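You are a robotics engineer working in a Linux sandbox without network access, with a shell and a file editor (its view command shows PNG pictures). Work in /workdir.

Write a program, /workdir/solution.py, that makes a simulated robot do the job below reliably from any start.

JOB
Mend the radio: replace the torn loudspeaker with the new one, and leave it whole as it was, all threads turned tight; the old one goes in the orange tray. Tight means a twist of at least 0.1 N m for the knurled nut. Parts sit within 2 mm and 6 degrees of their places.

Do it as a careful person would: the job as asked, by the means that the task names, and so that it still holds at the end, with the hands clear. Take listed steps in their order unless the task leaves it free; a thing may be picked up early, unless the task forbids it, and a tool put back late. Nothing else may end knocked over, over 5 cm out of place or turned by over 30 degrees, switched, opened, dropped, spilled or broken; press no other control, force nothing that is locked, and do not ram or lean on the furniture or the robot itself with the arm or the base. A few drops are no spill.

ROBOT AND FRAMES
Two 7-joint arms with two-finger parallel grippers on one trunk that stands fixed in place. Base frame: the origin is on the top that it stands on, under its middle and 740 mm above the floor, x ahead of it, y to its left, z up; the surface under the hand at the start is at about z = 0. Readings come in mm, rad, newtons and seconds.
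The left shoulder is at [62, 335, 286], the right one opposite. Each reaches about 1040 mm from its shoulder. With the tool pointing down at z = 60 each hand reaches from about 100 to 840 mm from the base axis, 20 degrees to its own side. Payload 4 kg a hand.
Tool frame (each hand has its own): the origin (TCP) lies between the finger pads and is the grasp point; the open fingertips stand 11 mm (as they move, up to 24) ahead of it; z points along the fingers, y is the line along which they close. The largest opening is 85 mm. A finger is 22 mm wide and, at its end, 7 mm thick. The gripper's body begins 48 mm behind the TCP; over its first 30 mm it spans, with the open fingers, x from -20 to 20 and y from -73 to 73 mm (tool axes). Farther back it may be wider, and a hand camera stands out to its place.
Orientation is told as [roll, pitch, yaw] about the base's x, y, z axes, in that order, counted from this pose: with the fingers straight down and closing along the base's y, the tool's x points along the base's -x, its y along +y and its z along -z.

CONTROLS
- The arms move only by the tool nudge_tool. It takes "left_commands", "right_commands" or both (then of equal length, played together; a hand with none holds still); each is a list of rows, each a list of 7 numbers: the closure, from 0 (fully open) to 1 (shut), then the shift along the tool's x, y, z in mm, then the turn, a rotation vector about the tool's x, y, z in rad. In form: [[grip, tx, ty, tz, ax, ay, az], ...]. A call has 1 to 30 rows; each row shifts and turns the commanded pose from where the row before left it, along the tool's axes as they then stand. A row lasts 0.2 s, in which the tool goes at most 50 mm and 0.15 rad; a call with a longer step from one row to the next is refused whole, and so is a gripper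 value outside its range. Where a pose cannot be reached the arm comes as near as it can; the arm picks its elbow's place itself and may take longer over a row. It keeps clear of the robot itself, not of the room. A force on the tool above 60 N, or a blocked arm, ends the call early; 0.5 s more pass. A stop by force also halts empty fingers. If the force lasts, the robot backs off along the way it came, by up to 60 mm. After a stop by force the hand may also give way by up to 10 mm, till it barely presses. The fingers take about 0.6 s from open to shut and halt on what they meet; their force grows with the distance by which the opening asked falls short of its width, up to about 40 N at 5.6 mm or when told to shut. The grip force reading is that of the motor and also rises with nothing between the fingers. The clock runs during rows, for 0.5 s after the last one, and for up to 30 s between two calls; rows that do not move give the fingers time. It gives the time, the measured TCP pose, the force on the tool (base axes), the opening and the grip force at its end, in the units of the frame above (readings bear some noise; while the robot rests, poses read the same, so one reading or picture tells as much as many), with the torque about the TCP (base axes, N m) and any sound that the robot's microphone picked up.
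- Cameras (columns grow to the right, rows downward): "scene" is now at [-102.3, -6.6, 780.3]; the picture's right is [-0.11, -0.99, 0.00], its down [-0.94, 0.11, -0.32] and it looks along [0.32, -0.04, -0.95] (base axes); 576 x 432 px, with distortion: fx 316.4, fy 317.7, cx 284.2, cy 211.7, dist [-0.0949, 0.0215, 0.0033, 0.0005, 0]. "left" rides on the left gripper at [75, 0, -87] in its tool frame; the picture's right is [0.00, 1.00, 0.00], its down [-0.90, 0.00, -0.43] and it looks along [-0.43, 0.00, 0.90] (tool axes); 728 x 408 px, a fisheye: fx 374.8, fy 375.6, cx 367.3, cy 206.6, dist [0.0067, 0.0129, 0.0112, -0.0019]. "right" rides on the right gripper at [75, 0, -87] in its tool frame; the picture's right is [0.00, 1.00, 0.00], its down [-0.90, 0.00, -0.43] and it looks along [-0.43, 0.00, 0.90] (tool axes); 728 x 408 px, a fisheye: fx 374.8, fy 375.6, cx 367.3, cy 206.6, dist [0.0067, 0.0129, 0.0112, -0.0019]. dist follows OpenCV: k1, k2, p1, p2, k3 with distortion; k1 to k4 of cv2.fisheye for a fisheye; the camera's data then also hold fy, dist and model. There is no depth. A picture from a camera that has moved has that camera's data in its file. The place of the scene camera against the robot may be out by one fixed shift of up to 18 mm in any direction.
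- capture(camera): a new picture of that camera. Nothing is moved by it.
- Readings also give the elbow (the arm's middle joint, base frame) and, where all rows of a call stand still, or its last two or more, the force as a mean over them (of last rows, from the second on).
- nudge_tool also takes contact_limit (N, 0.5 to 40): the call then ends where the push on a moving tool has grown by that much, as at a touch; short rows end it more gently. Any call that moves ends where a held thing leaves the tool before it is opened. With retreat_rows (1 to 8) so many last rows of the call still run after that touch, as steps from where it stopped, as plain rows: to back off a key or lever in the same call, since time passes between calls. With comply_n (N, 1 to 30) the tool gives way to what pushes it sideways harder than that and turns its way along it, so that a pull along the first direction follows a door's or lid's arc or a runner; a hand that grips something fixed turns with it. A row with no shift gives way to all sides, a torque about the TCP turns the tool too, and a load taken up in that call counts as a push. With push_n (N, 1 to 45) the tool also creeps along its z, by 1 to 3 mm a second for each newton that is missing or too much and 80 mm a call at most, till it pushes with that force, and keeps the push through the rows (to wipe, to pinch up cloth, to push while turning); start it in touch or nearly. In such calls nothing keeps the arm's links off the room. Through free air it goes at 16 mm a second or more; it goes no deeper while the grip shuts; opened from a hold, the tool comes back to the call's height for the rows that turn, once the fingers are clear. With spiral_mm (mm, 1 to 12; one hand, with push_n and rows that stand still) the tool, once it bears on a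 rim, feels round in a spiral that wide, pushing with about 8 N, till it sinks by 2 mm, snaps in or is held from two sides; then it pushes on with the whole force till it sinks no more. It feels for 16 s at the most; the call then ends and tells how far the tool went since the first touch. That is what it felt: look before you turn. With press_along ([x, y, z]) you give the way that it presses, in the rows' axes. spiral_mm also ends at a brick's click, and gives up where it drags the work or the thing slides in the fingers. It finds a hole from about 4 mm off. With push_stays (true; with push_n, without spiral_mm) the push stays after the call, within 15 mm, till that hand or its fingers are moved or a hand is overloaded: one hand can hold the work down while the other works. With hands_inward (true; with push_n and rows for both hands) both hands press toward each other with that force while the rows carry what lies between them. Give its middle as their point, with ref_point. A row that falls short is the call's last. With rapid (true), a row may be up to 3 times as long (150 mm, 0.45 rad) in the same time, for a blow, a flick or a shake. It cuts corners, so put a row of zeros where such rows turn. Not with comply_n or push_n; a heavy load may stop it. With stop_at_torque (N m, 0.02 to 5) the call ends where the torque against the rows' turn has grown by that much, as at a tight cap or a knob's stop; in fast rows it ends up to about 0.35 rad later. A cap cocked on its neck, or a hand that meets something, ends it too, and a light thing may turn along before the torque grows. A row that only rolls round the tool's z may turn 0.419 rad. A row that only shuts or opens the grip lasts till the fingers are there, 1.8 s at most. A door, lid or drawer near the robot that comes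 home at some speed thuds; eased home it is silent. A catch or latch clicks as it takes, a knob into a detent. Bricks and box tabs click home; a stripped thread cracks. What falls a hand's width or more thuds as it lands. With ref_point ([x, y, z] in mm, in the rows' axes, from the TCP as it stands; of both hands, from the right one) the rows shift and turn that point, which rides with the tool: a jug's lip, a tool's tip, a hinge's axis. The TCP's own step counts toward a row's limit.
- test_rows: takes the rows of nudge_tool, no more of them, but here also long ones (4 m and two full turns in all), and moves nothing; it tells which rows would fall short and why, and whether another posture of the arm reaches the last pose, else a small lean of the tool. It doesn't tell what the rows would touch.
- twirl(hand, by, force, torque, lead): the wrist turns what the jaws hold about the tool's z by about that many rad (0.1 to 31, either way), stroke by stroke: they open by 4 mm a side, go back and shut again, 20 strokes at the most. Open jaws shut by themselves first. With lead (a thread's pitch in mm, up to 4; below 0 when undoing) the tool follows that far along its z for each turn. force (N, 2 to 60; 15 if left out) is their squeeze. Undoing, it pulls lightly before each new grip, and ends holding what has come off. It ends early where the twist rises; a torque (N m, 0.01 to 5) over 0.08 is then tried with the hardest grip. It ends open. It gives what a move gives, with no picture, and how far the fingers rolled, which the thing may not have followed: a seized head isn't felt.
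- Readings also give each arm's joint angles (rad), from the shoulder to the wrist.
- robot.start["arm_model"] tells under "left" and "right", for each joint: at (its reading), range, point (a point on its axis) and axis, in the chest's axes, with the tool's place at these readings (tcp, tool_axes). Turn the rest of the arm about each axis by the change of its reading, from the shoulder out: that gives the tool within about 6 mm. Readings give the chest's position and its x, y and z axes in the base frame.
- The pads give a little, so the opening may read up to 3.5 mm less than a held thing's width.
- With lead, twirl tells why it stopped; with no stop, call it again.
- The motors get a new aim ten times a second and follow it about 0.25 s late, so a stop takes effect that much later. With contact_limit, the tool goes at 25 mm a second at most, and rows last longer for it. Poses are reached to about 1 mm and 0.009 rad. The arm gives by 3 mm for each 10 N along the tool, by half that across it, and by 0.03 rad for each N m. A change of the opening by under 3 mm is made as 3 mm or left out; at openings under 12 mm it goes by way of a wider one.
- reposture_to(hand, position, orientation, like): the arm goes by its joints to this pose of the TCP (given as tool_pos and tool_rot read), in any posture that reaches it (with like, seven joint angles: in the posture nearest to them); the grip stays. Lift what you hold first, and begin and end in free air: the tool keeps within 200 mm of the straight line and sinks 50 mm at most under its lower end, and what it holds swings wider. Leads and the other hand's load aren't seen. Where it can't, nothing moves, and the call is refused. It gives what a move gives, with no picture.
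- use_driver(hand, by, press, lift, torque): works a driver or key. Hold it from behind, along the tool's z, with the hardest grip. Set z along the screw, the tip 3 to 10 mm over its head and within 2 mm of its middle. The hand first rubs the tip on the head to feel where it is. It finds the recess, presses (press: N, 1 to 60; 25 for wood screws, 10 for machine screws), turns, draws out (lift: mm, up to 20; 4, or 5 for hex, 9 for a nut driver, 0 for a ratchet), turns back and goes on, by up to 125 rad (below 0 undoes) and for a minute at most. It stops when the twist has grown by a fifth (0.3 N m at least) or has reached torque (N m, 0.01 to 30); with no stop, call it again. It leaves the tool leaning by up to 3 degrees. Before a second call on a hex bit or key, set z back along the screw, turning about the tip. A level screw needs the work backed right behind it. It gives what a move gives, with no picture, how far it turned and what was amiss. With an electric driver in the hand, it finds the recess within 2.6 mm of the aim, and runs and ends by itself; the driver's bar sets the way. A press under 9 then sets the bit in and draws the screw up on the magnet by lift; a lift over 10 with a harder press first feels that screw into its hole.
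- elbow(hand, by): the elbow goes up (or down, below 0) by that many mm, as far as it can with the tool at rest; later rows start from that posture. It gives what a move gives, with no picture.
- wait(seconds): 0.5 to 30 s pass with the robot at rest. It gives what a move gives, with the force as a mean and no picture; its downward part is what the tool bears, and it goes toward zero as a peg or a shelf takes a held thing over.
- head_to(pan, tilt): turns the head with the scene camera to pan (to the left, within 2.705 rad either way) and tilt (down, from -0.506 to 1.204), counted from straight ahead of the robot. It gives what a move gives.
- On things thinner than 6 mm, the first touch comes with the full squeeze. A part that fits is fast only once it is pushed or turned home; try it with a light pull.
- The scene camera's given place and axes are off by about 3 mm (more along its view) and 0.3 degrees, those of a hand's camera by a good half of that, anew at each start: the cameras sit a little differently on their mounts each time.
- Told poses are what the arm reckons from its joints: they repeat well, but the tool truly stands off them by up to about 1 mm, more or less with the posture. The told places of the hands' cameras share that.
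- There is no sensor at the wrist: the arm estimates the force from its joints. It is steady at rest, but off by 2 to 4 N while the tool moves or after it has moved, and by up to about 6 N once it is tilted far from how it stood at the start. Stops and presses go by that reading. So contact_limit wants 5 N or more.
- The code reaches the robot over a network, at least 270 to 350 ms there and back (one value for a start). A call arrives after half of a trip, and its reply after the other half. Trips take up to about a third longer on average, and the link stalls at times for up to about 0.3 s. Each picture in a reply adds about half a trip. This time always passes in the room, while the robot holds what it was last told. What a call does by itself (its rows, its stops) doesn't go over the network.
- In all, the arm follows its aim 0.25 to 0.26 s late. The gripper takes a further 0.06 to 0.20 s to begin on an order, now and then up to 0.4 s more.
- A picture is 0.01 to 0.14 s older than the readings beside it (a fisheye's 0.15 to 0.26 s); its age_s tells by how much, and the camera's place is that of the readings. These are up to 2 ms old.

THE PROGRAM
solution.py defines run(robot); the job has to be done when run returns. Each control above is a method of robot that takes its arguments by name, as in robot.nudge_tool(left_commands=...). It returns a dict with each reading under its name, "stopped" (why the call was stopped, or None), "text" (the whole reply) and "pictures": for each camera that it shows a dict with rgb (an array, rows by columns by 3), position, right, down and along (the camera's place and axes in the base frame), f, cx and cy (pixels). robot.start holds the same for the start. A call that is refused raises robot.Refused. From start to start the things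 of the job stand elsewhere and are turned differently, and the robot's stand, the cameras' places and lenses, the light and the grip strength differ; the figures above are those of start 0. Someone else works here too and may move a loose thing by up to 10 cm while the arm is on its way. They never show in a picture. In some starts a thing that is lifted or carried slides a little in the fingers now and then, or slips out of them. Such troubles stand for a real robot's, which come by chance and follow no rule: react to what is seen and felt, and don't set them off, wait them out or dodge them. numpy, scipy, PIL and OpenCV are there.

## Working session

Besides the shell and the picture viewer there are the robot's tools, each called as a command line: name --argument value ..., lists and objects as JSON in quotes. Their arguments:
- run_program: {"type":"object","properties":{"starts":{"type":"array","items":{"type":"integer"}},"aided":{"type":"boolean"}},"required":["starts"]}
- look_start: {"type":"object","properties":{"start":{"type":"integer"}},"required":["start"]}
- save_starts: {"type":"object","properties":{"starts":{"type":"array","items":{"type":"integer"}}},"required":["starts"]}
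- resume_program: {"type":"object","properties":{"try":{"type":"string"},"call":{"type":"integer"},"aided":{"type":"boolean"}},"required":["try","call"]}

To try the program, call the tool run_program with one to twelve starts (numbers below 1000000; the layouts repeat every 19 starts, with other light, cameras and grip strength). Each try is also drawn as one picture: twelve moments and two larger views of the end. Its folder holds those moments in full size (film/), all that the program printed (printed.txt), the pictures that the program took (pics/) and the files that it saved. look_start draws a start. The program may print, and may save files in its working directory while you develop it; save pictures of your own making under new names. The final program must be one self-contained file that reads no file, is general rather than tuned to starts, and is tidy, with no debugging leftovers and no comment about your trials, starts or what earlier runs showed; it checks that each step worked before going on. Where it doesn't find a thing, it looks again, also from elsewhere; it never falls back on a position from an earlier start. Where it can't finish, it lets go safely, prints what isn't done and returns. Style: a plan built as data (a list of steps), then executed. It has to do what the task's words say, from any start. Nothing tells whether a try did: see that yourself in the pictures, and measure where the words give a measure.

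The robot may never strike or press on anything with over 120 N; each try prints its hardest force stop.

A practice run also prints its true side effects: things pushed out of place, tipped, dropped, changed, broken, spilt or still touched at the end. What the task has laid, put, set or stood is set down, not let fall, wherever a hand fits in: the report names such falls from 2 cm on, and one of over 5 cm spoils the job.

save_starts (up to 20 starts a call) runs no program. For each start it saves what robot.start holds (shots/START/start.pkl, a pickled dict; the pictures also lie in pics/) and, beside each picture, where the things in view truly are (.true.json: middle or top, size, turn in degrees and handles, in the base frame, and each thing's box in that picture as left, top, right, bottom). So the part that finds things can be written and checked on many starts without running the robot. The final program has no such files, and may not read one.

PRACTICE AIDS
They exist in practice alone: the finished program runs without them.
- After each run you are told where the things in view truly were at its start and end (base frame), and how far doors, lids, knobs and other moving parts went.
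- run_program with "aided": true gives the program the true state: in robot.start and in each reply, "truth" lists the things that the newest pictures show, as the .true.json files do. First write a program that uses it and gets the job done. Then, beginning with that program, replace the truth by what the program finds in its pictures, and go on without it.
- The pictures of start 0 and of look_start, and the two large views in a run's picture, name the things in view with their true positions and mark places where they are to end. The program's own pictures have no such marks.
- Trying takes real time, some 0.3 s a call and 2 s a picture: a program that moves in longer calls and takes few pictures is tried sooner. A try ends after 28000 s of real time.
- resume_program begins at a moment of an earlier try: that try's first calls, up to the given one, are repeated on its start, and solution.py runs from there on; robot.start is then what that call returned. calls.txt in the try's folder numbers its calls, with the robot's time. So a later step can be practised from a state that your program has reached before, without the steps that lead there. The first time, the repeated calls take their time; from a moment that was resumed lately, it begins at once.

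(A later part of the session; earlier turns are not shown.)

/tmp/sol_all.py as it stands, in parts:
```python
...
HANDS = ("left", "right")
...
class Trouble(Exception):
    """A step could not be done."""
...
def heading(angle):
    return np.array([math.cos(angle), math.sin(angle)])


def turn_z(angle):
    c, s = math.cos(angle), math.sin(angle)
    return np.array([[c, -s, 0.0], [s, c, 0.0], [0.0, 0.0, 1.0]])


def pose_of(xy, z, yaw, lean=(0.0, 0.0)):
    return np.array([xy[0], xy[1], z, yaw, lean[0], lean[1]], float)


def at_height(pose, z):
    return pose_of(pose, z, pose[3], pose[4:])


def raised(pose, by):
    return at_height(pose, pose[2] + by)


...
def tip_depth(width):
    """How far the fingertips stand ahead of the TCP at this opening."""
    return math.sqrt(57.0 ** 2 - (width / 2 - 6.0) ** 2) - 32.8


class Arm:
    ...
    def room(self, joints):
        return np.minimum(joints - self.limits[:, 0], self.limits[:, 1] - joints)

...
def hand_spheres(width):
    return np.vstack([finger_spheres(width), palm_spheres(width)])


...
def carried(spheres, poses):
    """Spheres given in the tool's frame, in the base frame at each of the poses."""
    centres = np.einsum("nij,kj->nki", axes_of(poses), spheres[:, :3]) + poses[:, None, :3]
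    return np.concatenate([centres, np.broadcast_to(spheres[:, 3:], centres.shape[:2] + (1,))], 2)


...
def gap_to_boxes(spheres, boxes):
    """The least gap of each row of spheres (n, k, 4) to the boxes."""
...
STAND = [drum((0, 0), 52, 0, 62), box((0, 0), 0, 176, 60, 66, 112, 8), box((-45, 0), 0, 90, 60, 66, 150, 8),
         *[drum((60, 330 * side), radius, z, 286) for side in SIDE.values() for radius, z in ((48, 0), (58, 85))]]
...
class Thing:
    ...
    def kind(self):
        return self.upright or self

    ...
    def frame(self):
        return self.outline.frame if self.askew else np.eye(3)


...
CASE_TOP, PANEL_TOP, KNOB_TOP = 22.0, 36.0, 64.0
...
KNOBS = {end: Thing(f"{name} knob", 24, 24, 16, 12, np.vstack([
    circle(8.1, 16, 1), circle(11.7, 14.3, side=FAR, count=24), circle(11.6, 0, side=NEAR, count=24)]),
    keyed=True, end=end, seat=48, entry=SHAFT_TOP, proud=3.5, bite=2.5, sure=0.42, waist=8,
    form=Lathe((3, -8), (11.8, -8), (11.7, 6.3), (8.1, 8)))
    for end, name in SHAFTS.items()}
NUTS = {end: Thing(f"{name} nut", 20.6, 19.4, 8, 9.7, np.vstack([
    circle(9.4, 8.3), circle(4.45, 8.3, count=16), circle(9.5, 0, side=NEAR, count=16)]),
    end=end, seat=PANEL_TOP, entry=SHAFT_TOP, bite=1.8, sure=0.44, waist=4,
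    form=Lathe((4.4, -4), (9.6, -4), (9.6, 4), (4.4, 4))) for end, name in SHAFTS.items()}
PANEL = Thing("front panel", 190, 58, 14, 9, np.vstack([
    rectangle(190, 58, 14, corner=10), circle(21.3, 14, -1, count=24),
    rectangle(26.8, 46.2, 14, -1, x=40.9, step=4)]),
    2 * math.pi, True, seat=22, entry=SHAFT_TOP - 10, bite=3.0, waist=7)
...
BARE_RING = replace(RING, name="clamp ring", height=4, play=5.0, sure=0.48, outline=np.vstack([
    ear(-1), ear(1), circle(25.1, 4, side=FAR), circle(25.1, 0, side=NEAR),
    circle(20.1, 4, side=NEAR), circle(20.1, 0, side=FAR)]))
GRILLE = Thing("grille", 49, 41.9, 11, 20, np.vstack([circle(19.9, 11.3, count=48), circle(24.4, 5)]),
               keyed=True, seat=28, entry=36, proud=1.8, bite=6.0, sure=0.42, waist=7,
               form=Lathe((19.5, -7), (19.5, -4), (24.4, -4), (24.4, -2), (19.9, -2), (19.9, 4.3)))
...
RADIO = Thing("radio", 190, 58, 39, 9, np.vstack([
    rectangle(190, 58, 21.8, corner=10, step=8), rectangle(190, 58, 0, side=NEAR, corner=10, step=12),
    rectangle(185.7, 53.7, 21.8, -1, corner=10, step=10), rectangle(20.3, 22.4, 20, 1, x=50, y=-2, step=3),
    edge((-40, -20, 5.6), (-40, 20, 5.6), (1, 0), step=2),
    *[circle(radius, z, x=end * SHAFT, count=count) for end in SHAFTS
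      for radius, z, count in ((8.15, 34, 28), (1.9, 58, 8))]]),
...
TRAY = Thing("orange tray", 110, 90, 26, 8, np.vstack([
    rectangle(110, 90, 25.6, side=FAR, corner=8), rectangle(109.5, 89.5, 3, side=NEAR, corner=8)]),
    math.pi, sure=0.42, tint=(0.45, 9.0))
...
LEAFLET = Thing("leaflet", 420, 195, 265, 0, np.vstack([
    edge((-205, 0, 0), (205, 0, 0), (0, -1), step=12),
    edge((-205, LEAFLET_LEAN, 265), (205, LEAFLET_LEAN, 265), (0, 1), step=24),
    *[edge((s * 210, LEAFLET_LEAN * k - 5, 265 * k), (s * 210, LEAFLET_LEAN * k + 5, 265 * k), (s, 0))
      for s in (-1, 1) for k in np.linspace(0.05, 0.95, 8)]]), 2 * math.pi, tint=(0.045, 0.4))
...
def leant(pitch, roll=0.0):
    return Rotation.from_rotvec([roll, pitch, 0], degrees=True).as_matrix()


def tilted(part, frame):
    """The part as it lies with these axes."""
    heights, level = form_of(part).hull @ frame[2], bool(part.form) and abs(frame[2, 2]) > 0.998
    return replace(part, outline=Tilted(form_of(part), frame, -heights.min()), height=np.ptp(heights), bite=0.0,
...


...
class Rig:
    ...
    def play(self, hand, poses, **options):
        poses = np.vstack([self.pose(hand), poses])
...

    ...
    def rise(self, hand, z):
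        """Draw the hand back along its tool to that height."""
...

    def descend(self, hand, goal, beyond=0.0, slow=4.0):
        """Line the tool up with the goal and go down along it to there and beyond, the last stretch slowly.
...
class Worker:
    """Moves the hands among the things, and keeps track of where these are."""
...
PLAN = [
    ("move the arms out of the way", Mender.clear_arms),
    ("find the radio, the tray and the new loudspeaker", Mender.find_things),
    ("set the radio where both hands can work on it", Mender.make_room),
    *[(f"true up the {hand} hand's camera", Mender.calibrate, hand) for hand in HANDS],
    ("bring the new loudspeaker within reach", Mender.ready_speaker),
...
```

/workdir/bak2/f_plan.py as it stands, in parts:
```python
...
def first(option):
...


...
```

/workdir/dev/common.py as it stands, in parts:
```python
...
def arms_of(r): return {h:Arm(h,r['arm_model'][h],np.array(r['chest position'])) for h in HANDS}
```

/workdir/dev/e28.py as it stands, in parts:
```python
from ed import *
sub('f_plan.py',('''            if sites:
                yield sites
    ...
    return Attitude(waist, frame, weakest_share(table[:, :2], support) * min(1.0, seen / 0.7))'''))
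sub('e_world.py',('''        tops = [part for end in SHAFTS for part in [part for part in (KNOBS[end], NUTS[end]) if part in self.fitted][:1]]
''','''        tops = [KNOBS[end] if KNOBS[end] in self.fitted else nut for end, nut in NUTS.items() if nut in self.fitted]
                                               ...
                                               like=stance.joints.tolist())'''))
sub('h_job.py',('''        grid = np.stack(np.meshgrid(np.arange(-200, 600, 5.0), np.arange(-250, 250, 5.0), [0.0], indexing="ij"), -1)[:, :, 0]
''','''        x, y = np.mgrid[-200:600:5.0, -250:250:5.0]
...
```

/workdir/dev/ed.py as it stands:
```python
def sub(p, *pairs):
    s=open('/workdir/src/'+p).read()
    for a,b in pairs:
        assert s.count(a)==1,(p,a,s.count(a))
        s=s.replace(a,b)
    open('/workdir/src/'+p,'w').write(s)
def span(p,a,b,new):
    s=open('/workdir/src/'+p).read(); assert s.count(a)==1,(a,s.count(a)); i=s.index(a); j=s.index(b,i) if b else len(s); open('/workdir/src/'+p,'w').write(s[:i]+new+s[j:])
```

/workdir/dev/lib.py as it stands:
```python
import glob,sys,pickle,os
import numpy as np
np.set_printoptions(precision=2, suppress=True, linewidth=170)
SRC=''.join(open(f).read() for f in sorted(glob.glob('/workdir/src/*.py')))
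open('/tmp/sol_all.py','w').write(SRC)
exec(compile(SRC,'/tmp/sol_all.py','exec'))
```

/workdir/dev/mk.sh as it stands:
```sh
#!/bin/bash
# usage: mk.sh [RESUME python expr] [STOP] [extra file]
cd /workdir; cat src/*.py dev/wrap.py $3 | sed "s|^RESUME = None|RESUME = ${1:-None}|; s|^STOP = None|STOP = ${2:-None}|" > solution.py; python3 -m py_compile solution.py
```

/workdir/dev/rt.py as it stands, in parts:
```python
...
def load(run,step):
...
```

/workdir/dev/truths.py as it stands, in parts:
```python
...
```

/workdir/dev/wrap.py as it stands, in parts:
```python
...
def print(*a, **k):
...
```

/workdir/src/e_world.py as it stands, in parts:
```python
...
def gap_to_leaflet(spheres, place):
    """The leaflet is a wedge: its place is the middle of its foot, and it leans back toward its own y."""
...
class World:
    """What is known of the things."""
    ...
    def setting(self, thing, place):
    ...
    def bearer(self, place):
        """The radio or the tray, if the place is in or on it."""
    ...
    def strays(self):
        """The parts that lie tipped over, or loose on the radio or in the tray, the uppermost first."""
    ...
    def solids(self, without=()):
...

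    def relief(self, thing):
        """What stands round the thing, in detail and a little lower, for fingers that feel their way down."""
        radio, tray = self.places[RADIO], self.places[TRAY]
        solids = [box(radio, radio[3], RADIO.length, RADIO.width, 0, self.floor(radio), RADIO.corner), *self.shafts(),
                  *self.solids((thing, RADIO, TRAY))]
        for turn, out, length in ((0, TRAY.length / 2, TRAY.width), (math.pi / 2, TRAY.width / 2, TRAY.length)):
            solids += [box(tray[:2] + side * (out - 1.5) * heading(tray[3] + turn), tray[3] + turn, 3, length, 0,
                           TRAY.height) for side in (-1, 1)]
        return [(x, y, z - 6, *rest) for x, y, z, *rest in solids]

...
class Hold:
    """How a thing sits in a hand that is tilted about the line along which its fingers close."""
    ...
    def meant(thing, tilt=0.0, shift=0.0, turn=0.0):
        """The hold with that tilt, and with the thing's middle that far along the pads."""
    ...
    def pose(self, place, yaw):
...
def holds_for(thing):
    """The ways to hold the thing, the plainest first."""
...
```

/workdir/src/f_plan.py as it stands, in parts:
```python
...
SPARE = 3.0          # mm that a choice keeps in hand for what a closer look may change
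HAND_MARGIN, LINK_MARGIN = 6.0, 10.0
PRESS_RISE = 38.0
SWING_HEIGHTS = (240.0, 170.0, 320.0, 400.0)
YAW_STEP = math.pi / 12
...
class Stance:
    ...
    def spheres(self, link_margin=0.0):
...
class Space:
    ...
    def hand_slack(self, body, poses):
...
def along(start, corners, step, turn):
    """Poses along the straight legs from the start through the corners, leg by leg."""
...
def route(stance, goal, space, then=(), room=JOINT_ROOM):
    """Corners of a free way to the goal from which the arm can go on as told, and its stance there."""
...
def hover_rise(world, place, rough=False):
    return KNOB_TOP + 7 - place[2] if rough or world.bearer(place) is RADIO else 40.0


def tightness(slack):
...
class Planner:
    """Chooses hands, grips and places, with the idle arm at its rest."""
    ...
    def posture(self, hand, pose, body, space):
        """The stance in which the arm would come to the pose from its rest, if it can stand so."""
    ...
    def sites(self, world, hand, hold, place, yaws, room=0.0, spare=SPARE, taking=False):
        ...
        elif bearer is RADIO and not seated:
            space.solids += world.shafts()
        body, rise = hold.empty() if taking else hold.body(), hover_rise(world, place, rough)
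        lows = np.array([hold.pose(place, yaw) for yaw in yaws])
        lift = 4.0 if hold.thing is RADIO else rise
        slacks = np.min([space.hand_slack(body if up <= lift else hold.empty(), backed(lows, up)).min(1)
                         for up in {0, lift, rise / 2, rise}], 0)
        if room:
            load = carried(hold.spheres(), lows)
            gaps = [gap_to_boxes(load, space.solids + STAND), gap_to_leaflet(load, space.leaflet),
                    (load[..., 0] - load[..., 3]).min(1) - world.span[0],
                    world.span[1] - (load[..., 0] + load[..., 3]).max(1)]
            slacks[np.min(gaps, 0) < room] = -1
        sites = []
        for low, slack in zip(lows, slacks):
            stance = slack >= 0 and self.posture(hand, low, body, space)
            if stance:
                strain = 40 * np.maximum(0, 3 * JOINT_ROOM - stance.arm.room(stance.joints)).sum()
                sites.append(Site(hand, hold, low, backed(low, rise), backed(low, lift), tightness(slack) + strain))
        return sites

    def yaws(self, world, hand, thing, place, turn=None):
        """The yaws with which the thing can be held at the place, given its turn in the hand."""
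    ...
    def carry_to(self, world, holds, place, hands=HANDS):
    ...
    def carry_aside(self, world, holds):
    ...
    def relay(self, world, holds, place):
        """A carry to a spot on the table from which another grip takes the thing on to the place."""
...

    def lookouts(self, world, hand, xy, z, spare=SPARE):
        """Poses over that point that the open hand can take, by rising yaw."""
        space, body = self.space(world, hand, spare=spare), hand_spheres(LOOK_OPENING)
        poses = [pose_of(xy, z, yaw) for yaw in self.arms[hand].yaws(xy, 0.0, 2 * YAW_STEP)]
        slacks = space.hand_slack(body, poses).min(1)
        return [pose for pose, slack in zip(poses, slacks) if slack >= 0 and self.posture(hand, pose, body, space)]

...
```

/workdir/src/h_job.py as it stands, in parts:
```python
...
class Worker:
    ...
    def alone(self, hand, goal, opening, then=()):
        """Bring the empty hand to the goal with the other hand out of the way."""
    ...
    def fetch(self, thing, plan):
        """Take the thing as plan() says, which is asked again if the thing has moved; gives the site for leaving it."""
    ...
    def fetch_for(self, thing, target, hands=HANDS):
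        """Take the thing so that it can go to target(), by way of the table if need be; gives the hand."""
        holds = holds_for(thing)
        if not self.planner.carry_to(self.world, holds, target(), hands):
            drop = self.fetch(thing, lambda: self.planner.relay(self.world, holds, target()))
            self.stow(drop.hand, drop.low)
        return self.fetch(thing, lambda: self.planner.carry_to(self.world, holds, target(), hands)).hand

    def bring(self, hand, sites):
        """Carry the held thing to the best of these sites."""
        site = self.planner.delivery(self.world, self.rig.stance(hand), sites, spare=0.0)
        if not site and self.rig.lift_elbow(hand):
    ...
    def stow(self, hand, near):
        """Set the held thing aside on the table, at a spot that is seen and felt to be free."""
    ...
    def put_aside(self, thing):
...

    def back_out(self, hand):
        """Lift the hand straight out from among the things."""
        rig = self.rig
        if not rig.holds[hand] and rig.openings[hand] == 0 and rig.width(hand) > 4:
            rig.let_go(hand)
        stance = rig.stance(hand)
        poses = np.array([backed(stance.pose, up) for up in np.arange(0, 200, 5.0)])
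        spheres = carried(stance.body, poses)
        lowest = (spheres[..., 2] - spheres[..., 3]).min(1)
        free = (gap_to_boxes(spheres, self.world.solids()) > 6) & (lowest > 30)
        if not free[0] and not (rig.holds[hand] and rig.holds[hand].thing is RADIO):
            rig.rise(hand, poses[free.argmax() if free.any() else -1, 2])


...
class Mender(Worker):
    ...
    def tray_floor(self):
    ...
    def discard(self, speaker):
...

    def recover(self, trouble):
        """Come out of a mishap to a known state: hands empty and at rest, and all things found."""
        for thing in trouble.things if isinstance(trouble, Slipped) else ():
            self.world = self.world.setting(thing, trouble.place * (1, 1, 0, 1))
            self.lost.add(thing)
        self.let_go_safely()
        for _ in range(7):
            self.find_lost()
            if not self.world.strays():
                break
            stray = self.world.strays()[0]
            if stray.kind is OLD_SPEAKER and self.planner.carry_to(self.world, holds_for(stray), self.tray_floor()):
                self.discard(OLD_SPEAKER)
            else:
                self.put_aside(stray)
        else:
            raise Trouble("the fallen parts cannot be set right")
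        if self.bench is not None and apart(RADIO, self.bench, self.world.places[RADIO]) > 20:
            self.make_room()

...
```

View /tmp/m107.png

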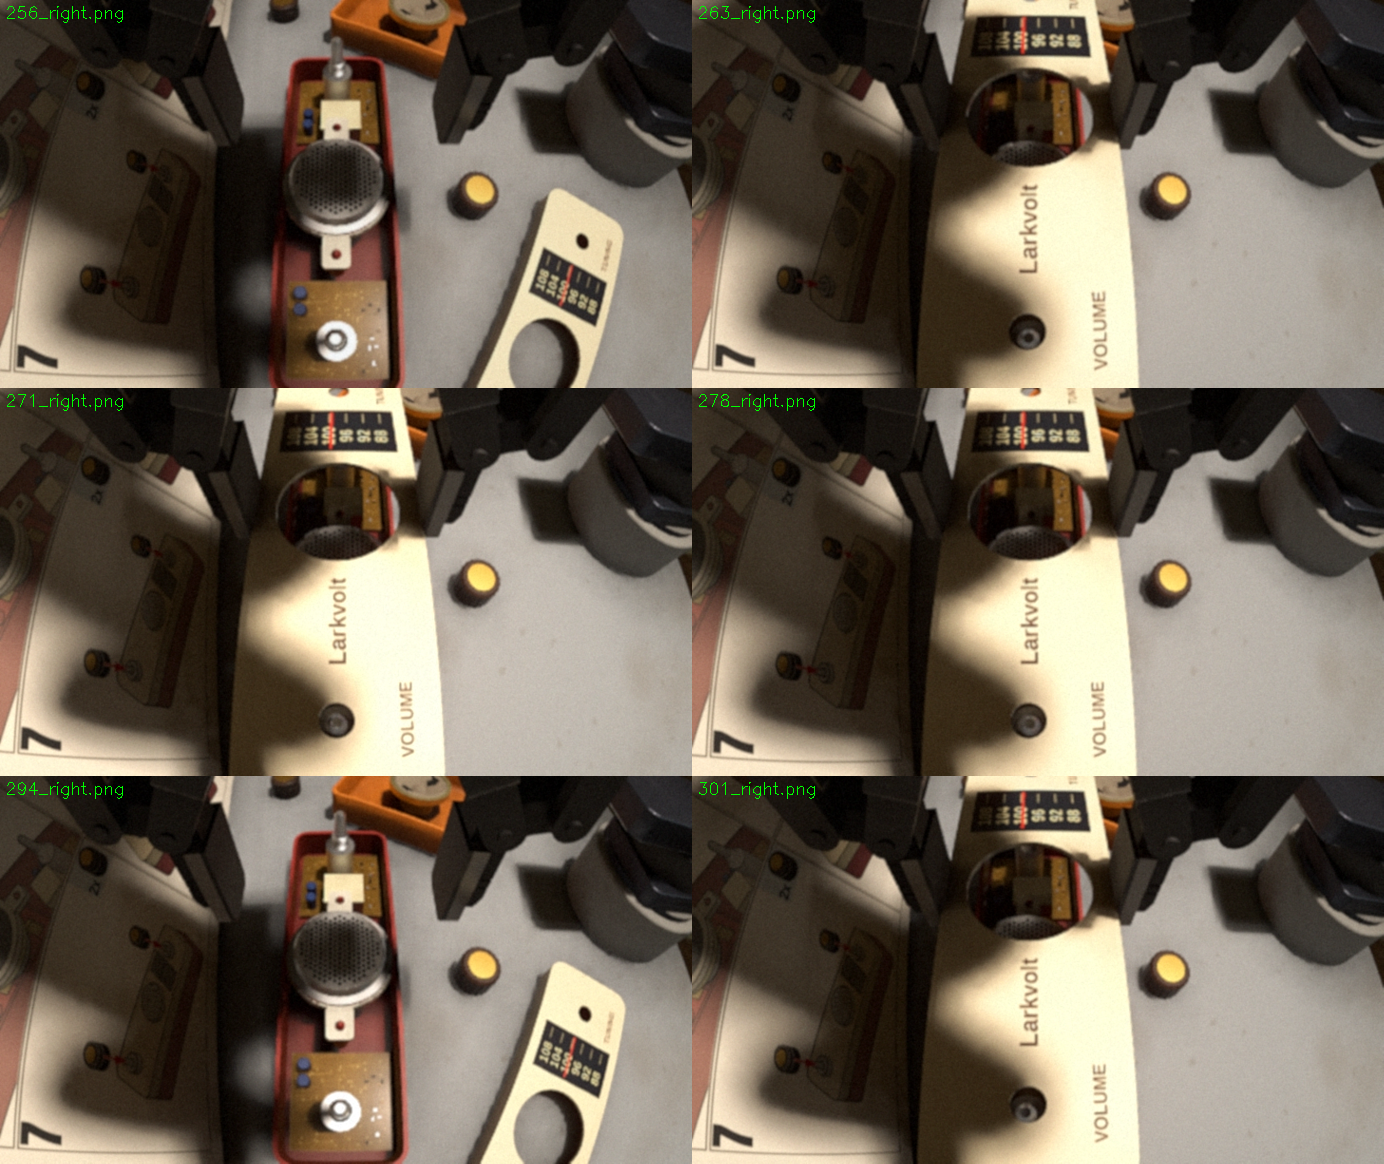

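```bash
cd /workdir && sed -n 20,175p src/a_kin.py; cat /tmp/rb1.txt; grep -n "^!!\|^==" runs/037_start4/log.txt | head -20; grep -n "THINGS\|RESUME" runs/037_start4/solution.py | tail -12; ls runs/037_start4 | grep state
```

```text
# ---------------------------------------------------------------- geometry
# A pose is [x, y, z, yaw, lean_x, lean_y]: the tool points down, is turned by yaw and is then
# leant, the wrist going toward (lean_x, lean_y) by the length of that vector in rad.
# A place is [x, y, z, yaw]: the middle of an upright thing's underside, and the way of its length.

def first(option):
    return option[0]


def wrap(angle, period=2 * math.pi):
    return (angle + period / 2) % period - period / 2


def heading(angle):
    return np.array([math.cos(angle), math.sin(angle)])


def turn_z(angle):
    c, s = math.cos(angle), math.sin(angle)
    return np.array([[c, -s, 0.0], [s, c, 0.0], [0.0, 0.0, 1.0]])


def pose_of(xy, z, yaw, lean=(0.0, 0.0)):
    return np.array([xy[0], xy[1], z, yaw, lean[0], lean[1]], float)


def at_height(pose, z):
    return pose_of(pose, z, pose[3], pose[4:])


def raised(pose, by):
    return at_height(pose, pose[2] + by)


def backed(poses, by):
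    """One pose or several, drawn back along the tool till they are so much higher."""
    poses = np.array(poses, float)
    back = axes_of(poses)[..., 2]
    poses[..., :3] += by * back / back[..., 2:]
    return poses


def axes_of(poses):
    """Tool axes (as columns) of one pose or of several."""
    poses = np.asarray(poses, float)
    zero = np.zeros_like(poses[..., 0])
    lean = Rotation.from_rotvec(np.stack([-poses[..., 5], poses[..., 4], zero], -1))
    yaw = Rotation.from_rotvec(np.stack([zero, zero, poses[..., 3]], -1))
    return (lean * yaw).as_matrix() @ DOWN


def pose_from(position, axes):
    back = -axes[:, 2]
    flat = math.hypot(back[0], back[1])
    lean = back[:2] * math.atan2(flat, back[2]) / max(flat, 1e-9)
    upright = Rotation.from_rotvec([lean[1], -lean[0], 0.0]).as_matrix() @ axes @ DOWN
    return pose_of(position, position[2], math.atan2(upright[1, 0], upright[0, 0]), lean)


def between(a, b, step, turn):
    """Poses along the straight way from a (left out) to b."""
    d = b - a
    n = max(np.linalg.norm(d[:3]) / step, (abs(d[3]) + np.linalg.norm(d[4:])) / turn)
    n = max(1, math.ceil(n - 1e-9))
    return a + d * (np.arange(1, n + 1) / n)[:, None]


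def tip_depth(width):
    """How far the fingertips stand ahead of the TCP at this opening."""
    return math.sqrt(57.0 ** 2 - (width / 2 - 6.0) ** 2) - 32.8


class Arm:
    """Kinematics of one arm, which spreads a motion over its joints by least squares."""

    def __init__(self, hand, model, chest):
        self.hand = hand
        self.home = np.array(model["at"], float)
        self.limits = np.array(model["range"], float)
        self.points = np.array(model["point"], float) + chest
        self.axes = np.array(model["axis"], float)
        self.axes /= np.linalg.norm(self.axes, axis=1)[:, None]
        self.tcp = np.array(model["tcp"], float) + chest
        self.tool = np.array(model["tool_axes"], float).T
        self.skew = np.array([np.cross(np.eye(3), axis) for axis in self.axes])
        self.skew2 = self.skew @ self.skew
        self.shoulder = np.array([*self.points[0, :2], self.points[1, 2]])

    def middle_yaw(self, xy):
        """The tool's yaw over that point when the last joint is in the middle of its range."""
        return SIDE[self.hand] * math.pi + math.atan2(xy[1] - self.shoulder[1], xy[0] - self.shoulder[0])

    def yaws(self, xy, anchor, step):
        """The yaws that the wrist allows over that point, in steps from the anchor."""
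        middle = self.middle_yaw(xy)
        return np.arange(anchor + math.ceil((middle - 3.0 - anchor) / step) * step, middle + 3.0, step)

    def room(self, joints):
        return np.minimum(joints - self.limits[:, 0], self.limits[:, 1] - joints)

    def forward(self, joints):
        """Joint points, joint axes, TCP and tool axes."""
        d = (joints - self.home)[:, None, None]
        turns = np.eye(3) + np.sin(d) * self.skew + (1 - np.cos(d)) * self.skew2
        chain = np.empty((8, 3, 3))
        chain[0] = np.eye(3)
        for i in range(7):
            chain[i + 1] = chain[i] @ turns[i]
        links = np.diff(np.vstack([self.points, self.tcp]), axis=0)
        points = self.points[0] + np.cumsum(np.einsum("nij,nj->ni", chain[1:], links), 0)
        axes = np.einsum("nij,nj->ni", chain[:7], self.axes)
        return np.vstack([self.points[0], points[:6]]), axes, points[6], chain[7] @ self.tool

    def follow(self, joints, poses, room):
        """Joint angles and joint points along the poses; None where a joint nears its limit."""
        states, frames = [], []
        points, axes, tcp, tool = self.forward(joints)
        for pose, aim in zip(poses, axes_of(poses)):
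            for _ in range(2):
                e = aim @ tool.T
                error = np.r_[(pose[:3] - tcp) / 1000,
                              (e[2, 1] - e[1, 2]) / 2, (e[0, 2] - e[2, 0]) / 2, (e[1, 0] - e[0, 1]) / 2]
                arms = (tcp - points) / 1000
                swing = axes[:, [1, 2, 0]] * arms[:, [2, 0, 1]] - axes[:, [2, 0, 1]] * arms[:, [1, 2, 0]]
                jacobian = np.hstack([swing, axes])
                joints = joints + jacobian @ np.linalg.solve(jacobian.T @ jacobian + 1e-6 * np.eye(6), error)
                points, axes, tcp, tool = self.forward(joints)
            if np.any(self.room(joints) < room) or np.linalg.norm(pose[:3] - tcp) > 5:
                return None
            states.append(joints)
            frames.append(points)
        return np.array(states), np.array(frames)
7 ['182,0(1s)', '174,0(1s)', '174,0(1s)', '174,0(1s)', '174,0(1s)', '182,0(1s)', '174,0(1s)', '174,0(1s)', '174,0(1s)', '182,0(1s)', '174,0(1s)', '174,0(1s)']
18 ['214,0(1s)', '214,0(1s)', '214,0(1s)', '214,0(1s)', '214,0(1s)', '214,0(1s)', '214,0(1s)', '214,0(1s)', '214,0(1s)', '214,0(1s)', '214,0(1s)', '214,0(1s)']
9 ['214,0(2s)', '214,0(2s)', '214,0(2s)', '214,0(2s)', '214,0(2s)', '214,0(2s)', '214,0(2s)', '214,0(2s)', '214,0(2s)', '214,0(2s)', '214,0(1s)', '214,0(1s)']
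16 ['214,0(2s)', '214,0(1s)', '214,0(2s)', '214,0(2s)', '214,0(2s)', '214,0(2s)', '214,0(2s)', '214,0(2s)', '214,0(2s)', '214,0(2s)', '214,0(2s)', '214,0(2s)']
1:== 15 put back the front panel (after call 247, t 786)
19:!! found front panel [230.6 102.5 33.7] tip 40 yaw -142 score 0.65 as tip 40 askew True at [230.6 102.5 0.0 -2.48]
118:!! The front panel is nowhere to be seen.
235:!! The front panel is nowhere to be seen.
334:!! The front panel is nowhere to be seen.
440:!! The front panel is nowhere to be seen.
458:!! found volume nut [139.9 54.3 3.0] tip 3 yaw -37 score 0.65 as tip 0 askew False at [139.9 54.3 0.0 -0.78]
553:!! The front panel is nowhere to be seen.
657:!! The front panel is nowhere to be seen.
752:!! The front panel is nowhere to be seen.
783:!! While trying to put back the front panel: the fallen parts cannot be set right.
862:!! found front panel [173.0 196.7 -0.4] tip 5 yaw 60 score 0.39 as tip 5 askew True at [173.0 196.7 0.0 1.05]
959:!! The front panel is nowhere to be seen.
1056:!! The front panel is nowhere to be seen.
1150:!! The front panel is nowhere to be seen.
1266:!! found front panel [172.6 196.1 2.2] tip 2 yaw 60 score 0.36 as tip 2 askew True at [172.6 196.1 0.0 1.05]
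1362:!! The front panel is nowhere to be seen.
1459:!! The front panel is nowhere to be seen.
1562:!! The front panel is nowhere to be seen.
1592:!! While trying to put back the front panel: the fallen parts cannot be set right.
1940:LOOSE_THINGS = (TRAY, RADIO, NEW_SPEAKER)
1967:        self.survey(LOOSE_THINGS)
2312:RESUME = ("031_start4",15,"front panel",(217.7,110.4,-2.25),247)
2314:THINGS = {t.name: t for t in (*KNOBS.values(), *NUTS.values(), PANEL, RING, BARE_RING, GRILLE, OLD_SPEAKER, NEW_SPEAKER, RADIO, TRAY, LEAFLET)}
2371:    if RESUME:
2372:        first = RESUME[1]; st = pickle.load(open(f"/workdir/runs/{RESUME[0]}/state{first:02d}.pkl", "rb"))
2376:    if RESUME:
2377:        m.world = World({THINGS[n]: p for n, p in st["places"].items()}, frozenset(THINGS[n] for n in st["fitted"]), st["span"])
2379:        m.home, m.turns, m.rig.shifts, m.rig.openings = st["home"], {THINGS[n]: v for n, v in st["turns"].items()}, st["shifts"], st["openings"]
2380:    if RESUME and len(RESUME) > 2:
2381:        spy.n = RESUME[4]; t = THINGS[RESUME[2]]; m.world = m.world.setting(t, (*RESUME[3][:2], 0, RESUME[3][2])); m.lost.add(t)
state15.pkl
```

```bash
cd /workdir && rm -rf bak4 && cp -r src bak4 && cd dev && cat > e30.py <<'EOF'
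from ed import *
sub('e_world.py',('''    def relief(self, thing):
''','''    def room(self, spheres, thing):
        """How far each row of spheres is from the table's ends, and from all that stands on it but the thing."""
        x, radius = spheres[..., 0], spheres[..., 3]
        return np.min([gap_to_boxes(spheres, self.solids([thing]) + STAND),
                       gap_to_leaflet(spheres, self.places[LEAFLET]),
                       (x - radius).min(1) - self.span[0], self.span[1] - (x + radius).max(1)], 0)

    def relief(self, thing):
'''))
sub('f_plan.py',('''            load = carried(hold.spheres(), lows)
            gaps = [gap_to_boxes(load, space.solids + STAND), gap_to_leaflet(load, space.leaflet),
                    (load[..., 0] - load[..., 3]).min(1) - world.span[0],
                    world.span[1] - (load[..., 0] + load[..., 3]).max(1)]
            slacks[np.min(gaps, 0) < room] = -1
''','''            slacks[world.room(carried(hold.spheres(), lows), hold.thing) < room] = -1
'''),
('''    def lookouts(self, world, hand, xy, z, spare=SPARE):
''','''    def escapes(self, world, plate, slope):
        """Shifts that take the plate down its slope to where it can lie flat in the open, the best first."""
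        hold, place, options = Hold.meant(plate.kind), world.places[plate] * (1, 1, 0, 1), []
        for way in map(heading, np.arange(24) * YAW_STEP):
            shifts = np.arange(0.0, 76, 15)[:, None] * way
            poses = np.array([hold.pose(place + (*shift, 0, 0), place[3]) for shift in shifts])
            rooms = world.room(carried(hold.spheres(), poses), plate)
            if slope @ way > 0.5 * math.hypot(*slope) - 0.05:
                options += [(i - min(rooms[i], 24) - 10 * slope @ way, shifts[i]) for i in range(2, len(shifts))
                            if rooms[i] > 0 and rooms[:i].min() > min(rooms[0], 0) - 2]
        return [shift for _, shift in sorted(options, key=first)]

    def drag(self, world, plate):
        """A hand, and two poses between which its shut fingers pull the plate by its hole into the open."""
        place, body = world.places[plate], hand_spheres(0.0)
        slope = turn_z(place[3])[:2] @ plate.frame[:, 2]
        hole = place[:2] + slope * (plate.kind.waist + 6)
        for shift in self.escapes(world, plate, slope)[:20]:
            angle, options = math.atan2(shift[1], shift[0]), []
            for hand in HANDS:
                space = self.space(world, hand, spare=-1.0)
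                space.solids = world.relief(plate)
                for yaw in self.arms[hand].yaws(hole, angle, 2 * YAW_STEP):
                    start, end = (pose_of(xy, tip_depth(0.0), yaw) for xy in (hole, hole + shift + 10 * heading(angle)))
                    poses = along(raised(start, OVER_ALL), [start, end, raised(end, OVER_ALL)], 15, 1)
                    slack = space.hand_slack(body, np.vstack(poses)).min()
                    if slack >= 0 and self.posture(hand, start, body, space):
                        options.append((tightness(slack) + 8 * abs(math.cos(yaw - angle)), hand, start, end))
            for _, hand, start, end in sorted(options, key=first)[:4]:
                shut = replace(self.rests[hand], body=body)
                if route(shut, raised(start, OVER_ALL), self.space(world, hand), [start, end]):
                    return hand, start, end
        return None

    def lookouts(self, world, hand, xy, z, spare=SPARE):
'''),
('''PRESS_RISE = 38.0
''','''PRESS_RISE, OVER_ALL = 38.0, KNOB_TOP + 7
'''),
('''    return KNOB_TOP + 7 - place[2] if rough''','''    return OVER_ALL - place[2] if rough'''))
sub('h_job.py',('''        holds = holds_for(thing)
        if not self.planner.carry_to(self.world, holds, target(), hands):
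            drop = self.fetch(thing, lambda: self.planner.relay(self.world, holds, target()))
            self.stow(drop.hand, drop.low)
        return self.fetch(thing, lambda: self.planner.carry_to(self.world, holds, target(), hands)).hand
''','''        holds = holds_for(thing)
        for _ in range(3):
            drop = self.fetch(thing, lambda: (self.planner.carry_to(self.world, holds, target(), hands)
                                              or self.planner.relay(self.world, holds, target())))
            if self.world.bearer(drop.hold.place(drop.low)):
                return drop.hand
            self.stow(drop.hand, drop.low)
        raise Trouble(f"no grip takes the {thing.name} to its place")
'''),
('''    def back_out(self, hand):
''','''    def pull_clear(self, plate, hand, start, end):
        """Draw a plate off what it leans on, or out of a corner, with the shut fingers in its hole."""
        rig = self.rig
        self.lost.add(plate.kind)
        self.alone(hand, raised(start, OVER_ALL), 0.0, [start, end])
        rig.descend(hand, start, 3.0)
        eased = raised(rig.pose(hand), 1.5)
        legs = along(rig.pose(hand), [eased, at_height(end, min(eased[2], end[2] + 3))], 4.5, 0.05)
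        rig.play(hand, np.vstack(legs), contact_limit=10.0)
        self.world = self.world.setting(plate, self.world.places[plate] + (rig.pose(hand) - start)[:4] * (1, 1, 0, 0))
        rig.rise(hand, end[2] + OVER_ALL)

    def back_out(self, hand):
'''),
('''            stray = self.world.strays()[0]
            if stray.kind is OLD_SPEAKER and self.planner.carry_to(self.world, holds_for(stray), self.tray_floor()):
                self.discard(OLD_SPEAKER)
            else:
                self.put_aside(stray)
''','''            self.set_right(self.world.strays()[0])
'''),
('''    def recover(self, trouble):
''','''    def set_right(self, stray):
        """Deal with a part that lies askew, or where it doesn't belong."""
        world, planner, holds = self.world, self.planner, holds_for(stray)
        if stray.kind is OLD_SPEAKER and planner.carry_to(world, holds, self.tray_floor()):
            return self.discard(OLD_SPEAKER)
        low_plate = stray.kind in (BARE_RING, PANEL) and world.places[stray][2] < 6
        if low_plate and (abs(stray.frame[2, 1]) > 0.35 or not planner.carry_aside(world, holds)):
            drag = planner.drag(world, stray)
            if drag:
                return self.pull_clear(stray, *drag)
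        return self.put_aside(stray)

    def recover(self, trouble):
'''))
EOF
python3 e30.py && cat > t106.py <<'EOF'
from common import *
P=Planner(arms_of(start(106)))
def pl(x,y,a,z=0): return np.array([x,y,z,math.radians(a)])
lf=pl(378,47,-85); lf[:2]-=heading(lf[3]+math.pi/2)*96.5
W=World({LEAFLET:lf,TRAY:pl(130,-140,-90),RADIO:pl(227,0,-88),GRILLE:pl(247,-150,0),PANEL:pl(140,132,-90),NUTS[1]:pl(37,-196,0),NUTS[-1]:pl(68,180,0),KNOBS[1]:pl(231,134,0),KNOBS[-1]:pl(215,195,0),OLD_SPEAKER:pl(129,-141,0,4)},frozenset([NEW_SPEAKER]),(-45,lf[0]+40))
for roll in (38,-38,0):
  ring=tilted(BARE_RING,leant(0,roll)); w=W.setting(ring,pl(188 if roll else 171,-1,-93)); t=time.time()
  print(roll,turn_z(w.places[ring][3])[:2]@ring.frame[:,2],ring.waist,P.drag(w,ring),time.time()-t, bool(P.carry_aside(w,holds_for(ring))),time.time()-t)
import rt
W,P=rt.load('031_start4',15); print({t.name:p for t,p in W.places.items()})
EOF
python3 t106.py; cat /tmp/rb1.txt; sed -n 1,20p ../runs/037_start4/log.txt | cut -c1-250; head -3 ../runs/037_start4/calls.txt; tail -3 ../runs/031_start4/calls.txt
```

```text
38 [-0.61  0.03] 17.029124537887473 ('left', array([183.08,  -0.74,  23.88,   3.4 ,   0.  ,   0.  ]), array([144.19, -39.63,  23.88,   3.4 ,   0.  ,   0.  ])) 0.1343858242034912 False 0.25731611251831055
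-38 [ 0.61 -0.03] 17.029124537887473 None 0.0126953125 False 0.13275909423828125
0 [0. 0.] 2.0 ('left', array([171.  ,  -1.  ,  23.88,   2.36,   0.  ,   0.  ]), array([142.72, -29.28,  23.88,   2.36,   0.  ,   0.  ])) 0.07077884674072266 False 0.09621644020080566
{'leaflet': array([298.12, -92.08,   0.  ,  -1.53]), 'volume knob': array([126.86, -74.8 ,   0.  ,  -1.57]), 'tuning knob': array([ 81.75, 180.3 ,   0.  ,  -1.31]), 'volume nut': array([141.99,  59.3 ,   0.  ,  -0.78]), 'tuning nut': array([136.54, -45.09,   0.  ,   0.  ]), 'front panel': array([216.9 , 165.4 ,   0.  ,  -2.61]), 'orange tray': array([ 129.67, -189.44,    0.  ,    1.57]), 'torn loudspeaker': array([ 129.84, -189.2 ,    4.  ,   -1.3 ]), 'radio': array([215.4 ,  -3.52,   0.  ,  -1.53])}
7 ['182,0(1s)', '174,0(1s)', '174,0(1s)', '174,0(1s)', '174,0(1s)', '182,0(1s)', '174,0(1s)', '174,0(1s)', '174,0(1s)', '182,0(1s)', '174,0(1s)', '174,0(1s)']
18 ['214,0(1s)', '214,0(1s)', '214,0(1s)', '214,0(1s)', '214,0(1s)', '214,0(1s)', '214,0(1s)', '214,0(1s)', '214,0(1s)', '214,0(1s)', '214,0(1s)', '214,0(1s)']
9 ['214,0(2s)', '214,0(2s)', '214,0(2s)', '214,0(2s)', '214,0(2s)', '214,0(2s)', '214,0(2s)', '214,0(2s)', '214,0(2s)', '214,0(2s)', '214,0(1s)', '214,0(1s)']
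16 ['214,0(2s)', '214,0(1s)', '214,0(2s)', '214,0(2s)', '214,0(2s)', '214,0(2s)', '214,0(2s)', '214,0(2s)', '214,0(2s)', '214,0(2s)', '214,0(2s)', '214,0(2s)']
0 ['home(1s)', 'home(1s)', 'home(1s)', 'home(1s)', 'home(1s)', 'home(1s)']
1 ['206,0(1s)', '206,0(1s)', '198,-12(2s)', '190,0(2s)', '190,0(1s)', '190,-12(2s)']
2 ['190,0(1s)', '182,0(1s)', '182,0(1s)', '182,12(1s)', '182,0(1s)', '182,12(1s)']
3 ['222,72(1s)', '206,72(5s)', '222,72(1s)', '222,60(1s)', '214,48(4s)', '222,72(1s)']
4 ['214,0(1s)', '214,0(1s)', '214,0(1s)', '214,0(1s)', '214,0(1s)', '214,0(1s)']
5 ['206,0(1s)', '206,0(1s)', '206,0(1s)', '206,0(1s)', '198,0(1s)', '214,0(1s)']
== 15 put back the front panel (after call 247, t 786)
248 t787 nudge r 4r  [217.5 110.7 240.6 0.00 0.00 -2.25] F[-0.5 -0.7 -0.5] Mz-0.11 w30.0 q[ 1.   0.5 -0.3  1.5  0.1  1.2 -0.5] 
249 t791 repos r 0r  [359.6 -320.3 419.6 -0.00 0.00 -2.62] F[0.4 -0.1 -0.3] Mz-0.17 w30.0 q[ 0.1 -0.   0.1  1.5  0.   1.6  0.5] 
250 t796 nudge r 13r  [278.6 110.0 165.1 0.00 0.00 -3.13] F[-1.0 0.1 -1.4] Mz0.14 w69.9 q[ 0.9  0.6 -0.3  1.6  0.2  1.  -1.3] 
251 capture right case 216,-4 z0 y-88 | loudspeaker 216,-4 z4 y-139 | ring 217,-3 z27 y-88 | grille 216,-3 z28 y-87 | panel 230,101 z-1 y-142 TILT40 | nut 141,59 z0 y44 | knob 127,-75 z0 y-90 | nut 137,-47 z0 y70 | knob 81,180 z0 y-75 | loudspeaker 1
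252 t799 nudge r 12r  [218.1 170.6 164.8 0.00 -0.00 -1.57] F[-1.0 -1.6 -1.8] Mz-0.02 w69.9 q[ 0.9  0.8 -0.7  1.4  0.5  1.2 -0.1] 
253 capture right case 216,-4 z0 y-88 | loudspeaker 216,-4 z4 y-139 | ring 217,-3 z27 y-88 | grille 216,-3 z28 y-87 | panel 230,101 z-1 y-142 TILT40 | nut 141,59 z0 y44 | knob 127,-75 z0 y-90 | nut 137,-47 z0 y70 | knob 81,180 z0 y-75 | tray 130,-190
254 t803 nudge r 12r  [157.3 110.1 165.0 0.00 0.00 0.00] F[-0.3 -0.9 -1.1] Mz-0.12 w69.9 q[ 0.7  0.8 -1.1  1.7  0.8  1.2  1.1] 
255 capture right case 216,-4 z0 y-88 | loudspeaker 216,-4 z4 y-139 | ring 217,-3 z27 y-88 | grille 216,-3 z28 y-87 | panel 230,101 z-1 y-142 TILT40 | nut 141,59 z0 y44 | knob 127,-75 z0 y-90 | nut 137,-47 z0 y70 | knob 81,180 z0 y-75 | loudspeaker 1
    attitudes front panel x1 at [217.7 110.4 0.0 -2.25] 16s: [331.5 51.4 21.8] tip 2 yaw 87 score 0.24 | [220.5 -24.7 25.6] tip 2 yaw -87 score 0.24 | [227.6 105.9 26.1] tip 7 yaw -141 score 0.23
    attitudes front panel x24 at [217.7 110.4 0.0 -2.25] 73s: [230.6 102.6 34.1] tip 40 yaw -142 score 0.68 | [230.6 102.6 34.0] tip 40 yaw -142 score 0.68 | [230.6 102.6 34.0] tip 40 yaw -142 score 0.68
256 t840 nudge r 23r  [289.6 102.8 163.6 0.01 -0.00 -3.14] F[-0.7 -0.7 -0.3] Mz0.00 w69.9 q[ 0.9  0.6 -0.3  1.6  0.2  1.  -1.3] 
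257 capture right case 216,-4 z0 y-88 | loudspeaker 216,-4 z4 y-139 | ring 217,-3 z27 y-88 | grille 216,-3 z28 y-87 | panel 230,101 z-1 y-142 TILT40 | nut 141,59 z0 y44 | knob 127,-75 z0 y-90 | nut 137,-47 z0 y70 | knob 81,180 z0 y-75 | loudspeaker 1
258 t844 nudge r 12r  [231.8 162.4 165.2 0.00 0.01 -1.57] F[-0.5 -1.2 -1.2] Mz-0.02 w69.9 q[ 0.8  0.7 -0.7  1.4  0.5  1.2 -0.1] 
259 capture right case 216,-4 z0 y-88 | loudspeaker 216,-4 z4 y-139 | ring 217,-3 z27 y-88 | grille 216,-3 z28 y-87 | panel 230,101 z-1 y-142 TILT40 | nut 141,59 z0 y44 | knob 127,-75 z0 y-90 | nut 137,-47 z0 y70 | knob 81,180 z0 y-75 | tray 130,-190
260 t848 nudge r 12r  [170.2 103.0 165.1 0.00 -0.00 0.00] F[0.3 1.0 -0.4] Mz-0.14 w69.9 q[ 0.7  0.8 -1.1  1.7  0.8  1.2  1.1] 
261 capture right case 216,-4 z0 y-88 | loudspeaker 216,-4 z4 y-139 | ring 217,-3 z27 y-88 | grille 216,-3 z28 y-87 | panel 230,101 z-1 y-142 TILT40 | nut 141,59 z0 y44 | knob 127,-75 z0 y-90 | nut 137,-47 z0 y70 | knob 81,180 z0 y-75 | loudspeaker 1
    suspect front panel: [230.6 102.5 33.7] tip 40 yaw -142 score 0.65
!! found front panel [230.6 102.5 33.7] tip 40 yaw -142 score 0.65 as tip 40 askew True at [230.6 102.5 0.0 -2.48]
262 t854 nudge r 23r  [298.2 176.8 164.3 0.00 -0.01 3.14] F[-2.5 0.6 -0.8] Mz-0.24 w69.9 q[ 1.   0.7 -0.3  1.3  0.2  1.2 -1.3] 
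1 1.3 s nudge_tool
2 2.5 s nudge_tool
3 4.0 s nudge_tool
477 1591.0 s capture
478 1598.2 s nudge_tool
479 1598.5 s capture
```

```bash
cd /workdir/dev && cat > s106.py <<'EOF'
from common import *
def pl(x,y,a,z=0): return np.array([x,y,z,math.radians(a)])
lf=pl(378,47,-85); lf[:2]-=heading(lf[3]+math.pi/2)*96.5
P={LEAFLET:lf,TRAY:pl(130,-140,-90),RADIO:pl(227,0,-88),GRILLE:pl(247,-150,0),PANEL:pl(140,132,-90),NUTS[1]:pl(37,-196,0),NUTS[-1]:pl(68,180,0),KNOBS[1]:pl(231,134,0),KNOBS[-1]:pl(215,195,0),OLD_SPEAKER:pl(129,-141,0,4)}
s=start(106)
pickle.dump(dict(places={t.name:p for t,p in P.items()},fitted=[NEW_SPEAKER.name],span=(-45,lf[0]+40),home=None,bench=P[RADIO],turns={n.name:7.0 for n in NUTS.values()},
 shifts={c:np.zeros(3) for c in (*HANDS,'scene')},openings={h:30.0 for h in HANDS},arm_model=s['arm_model'],chest=s['chest position'],n=231,reading={k:v for k,v in s.items() if k!='pictures'}),open('/workdir/runs/038_start106/state14.pkl','wb'))
EOF
python3 s106.py; cat > x2.py <<'EOF'
_run = run
def run(robot):
    global RESUME, STOP, ATTEMPTS
    ATTEMPTS = 3
    if robot.start["time"] < 775:
        RESUME, STOP = ("038_start106", 14, "clamp ring", (215, 0, -1.55), 231), 17
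        PLAN[14:14] = PLAN[3:5]
    else:
        RESUME, STOP = ("031_start4", 15, "front panel", (217.7, 110.4, -2.25), 247), 16
    _init = Worker.__init__
    def init(m, r):
        _init(m, r); m.looks_left = 4
    Worker.__init__ = init
    _run(robot)
EOF
./mk.sh None None dev/x2.py
```

```text
(no output)
```

resume_program --try "038_start106" --call 231 --aided true

```text
start 106: the program ran to its end; ended at 825 s after 14 calls; force stops 0; side effects: none; picture: runs/040_start106/film.png
truly, at the start (base frame, mm): radio case middle [149.0, 77.0, 29.0], turned -125.0 degrees; new loudspeaker middle [166.0, 300.0, 12.0], turned 23.0 degrees; speaker grille middle [149.0, 77.0, 34.0], turned -125.0 degrees; radio front panel middle [149.0, 77.0, 29.0], turned -125.0 degrees; knurled nut middle [189.0, 134.0, 40.0], turned -125.0 degrees; radio knob middle [189.0, 134.0, 56.0], turned -125.0 degrees; knurled nut middle [109.0, 19.0, 40.0], turned -125.0 degrees; radio knob middle [109.0, 19.0, 56.0], turned -125.0 degrees; orange tray top [130.0, -140.0, 4.0], turned -90.0 degrees; leaflet middle [378.0, 47.0, 133.0], turned -85.0 degrees; orange tray middle [130.0, -140.0, 13.0], turned -90.0 degrees
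truly, at the end (base frame, mm): radio case middle [227.0, 0.0, 29.0], turned -88.0 degrees; new loudspeaker middle [227.0, 0.0, 16.0], turned -48.0 degrees; clamp ring middle [188.0, -1.0, 17.0], turned -93.0 degrees; speaker grille middle [247.0, -150.0, 6.0], turned -120.0 degrees; radio front panel middle [140.0, 132.0, 7.0], turned -90.0 degrees; knurled nut middle [37.0, -196.0, 4.0], turned -163.0 degrees; radio knob middle [231.0, 134.0, 8.0], turned 180.0 degrees; knurled nut middle [68.0, 180.0, 4.0], turned 98.0 degrees; radio knob middle [215.0, 195.0, 8.0], turned -119.0 degrees; torn loudspeaker middle [129.0, -141.0, 16.0], turned -90.0 degrees; orange tray top [130.0, -140.0, 4.0], turned -90.0 degrees; leaflet middle [378.0, 47.0, 133.0], turned -85.0 degrees
found clamp ring [189.9 -0.6 18.4] tip 37 yaw 87 score 0.54 as tip 37 askew True at [189.9 -0.6 1.7 -1.62]
While trying to true up the left hand's camera: no hand can carry the clamp ring from where it is.
While trying to true up the left hand's camera: no hand can carry the clamp ring from where it is.
While trying to true up the left hand's camera: no hand can carry the clamp ring from where it is.
FAILED at 14 true up the left hand's camera call 245
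```

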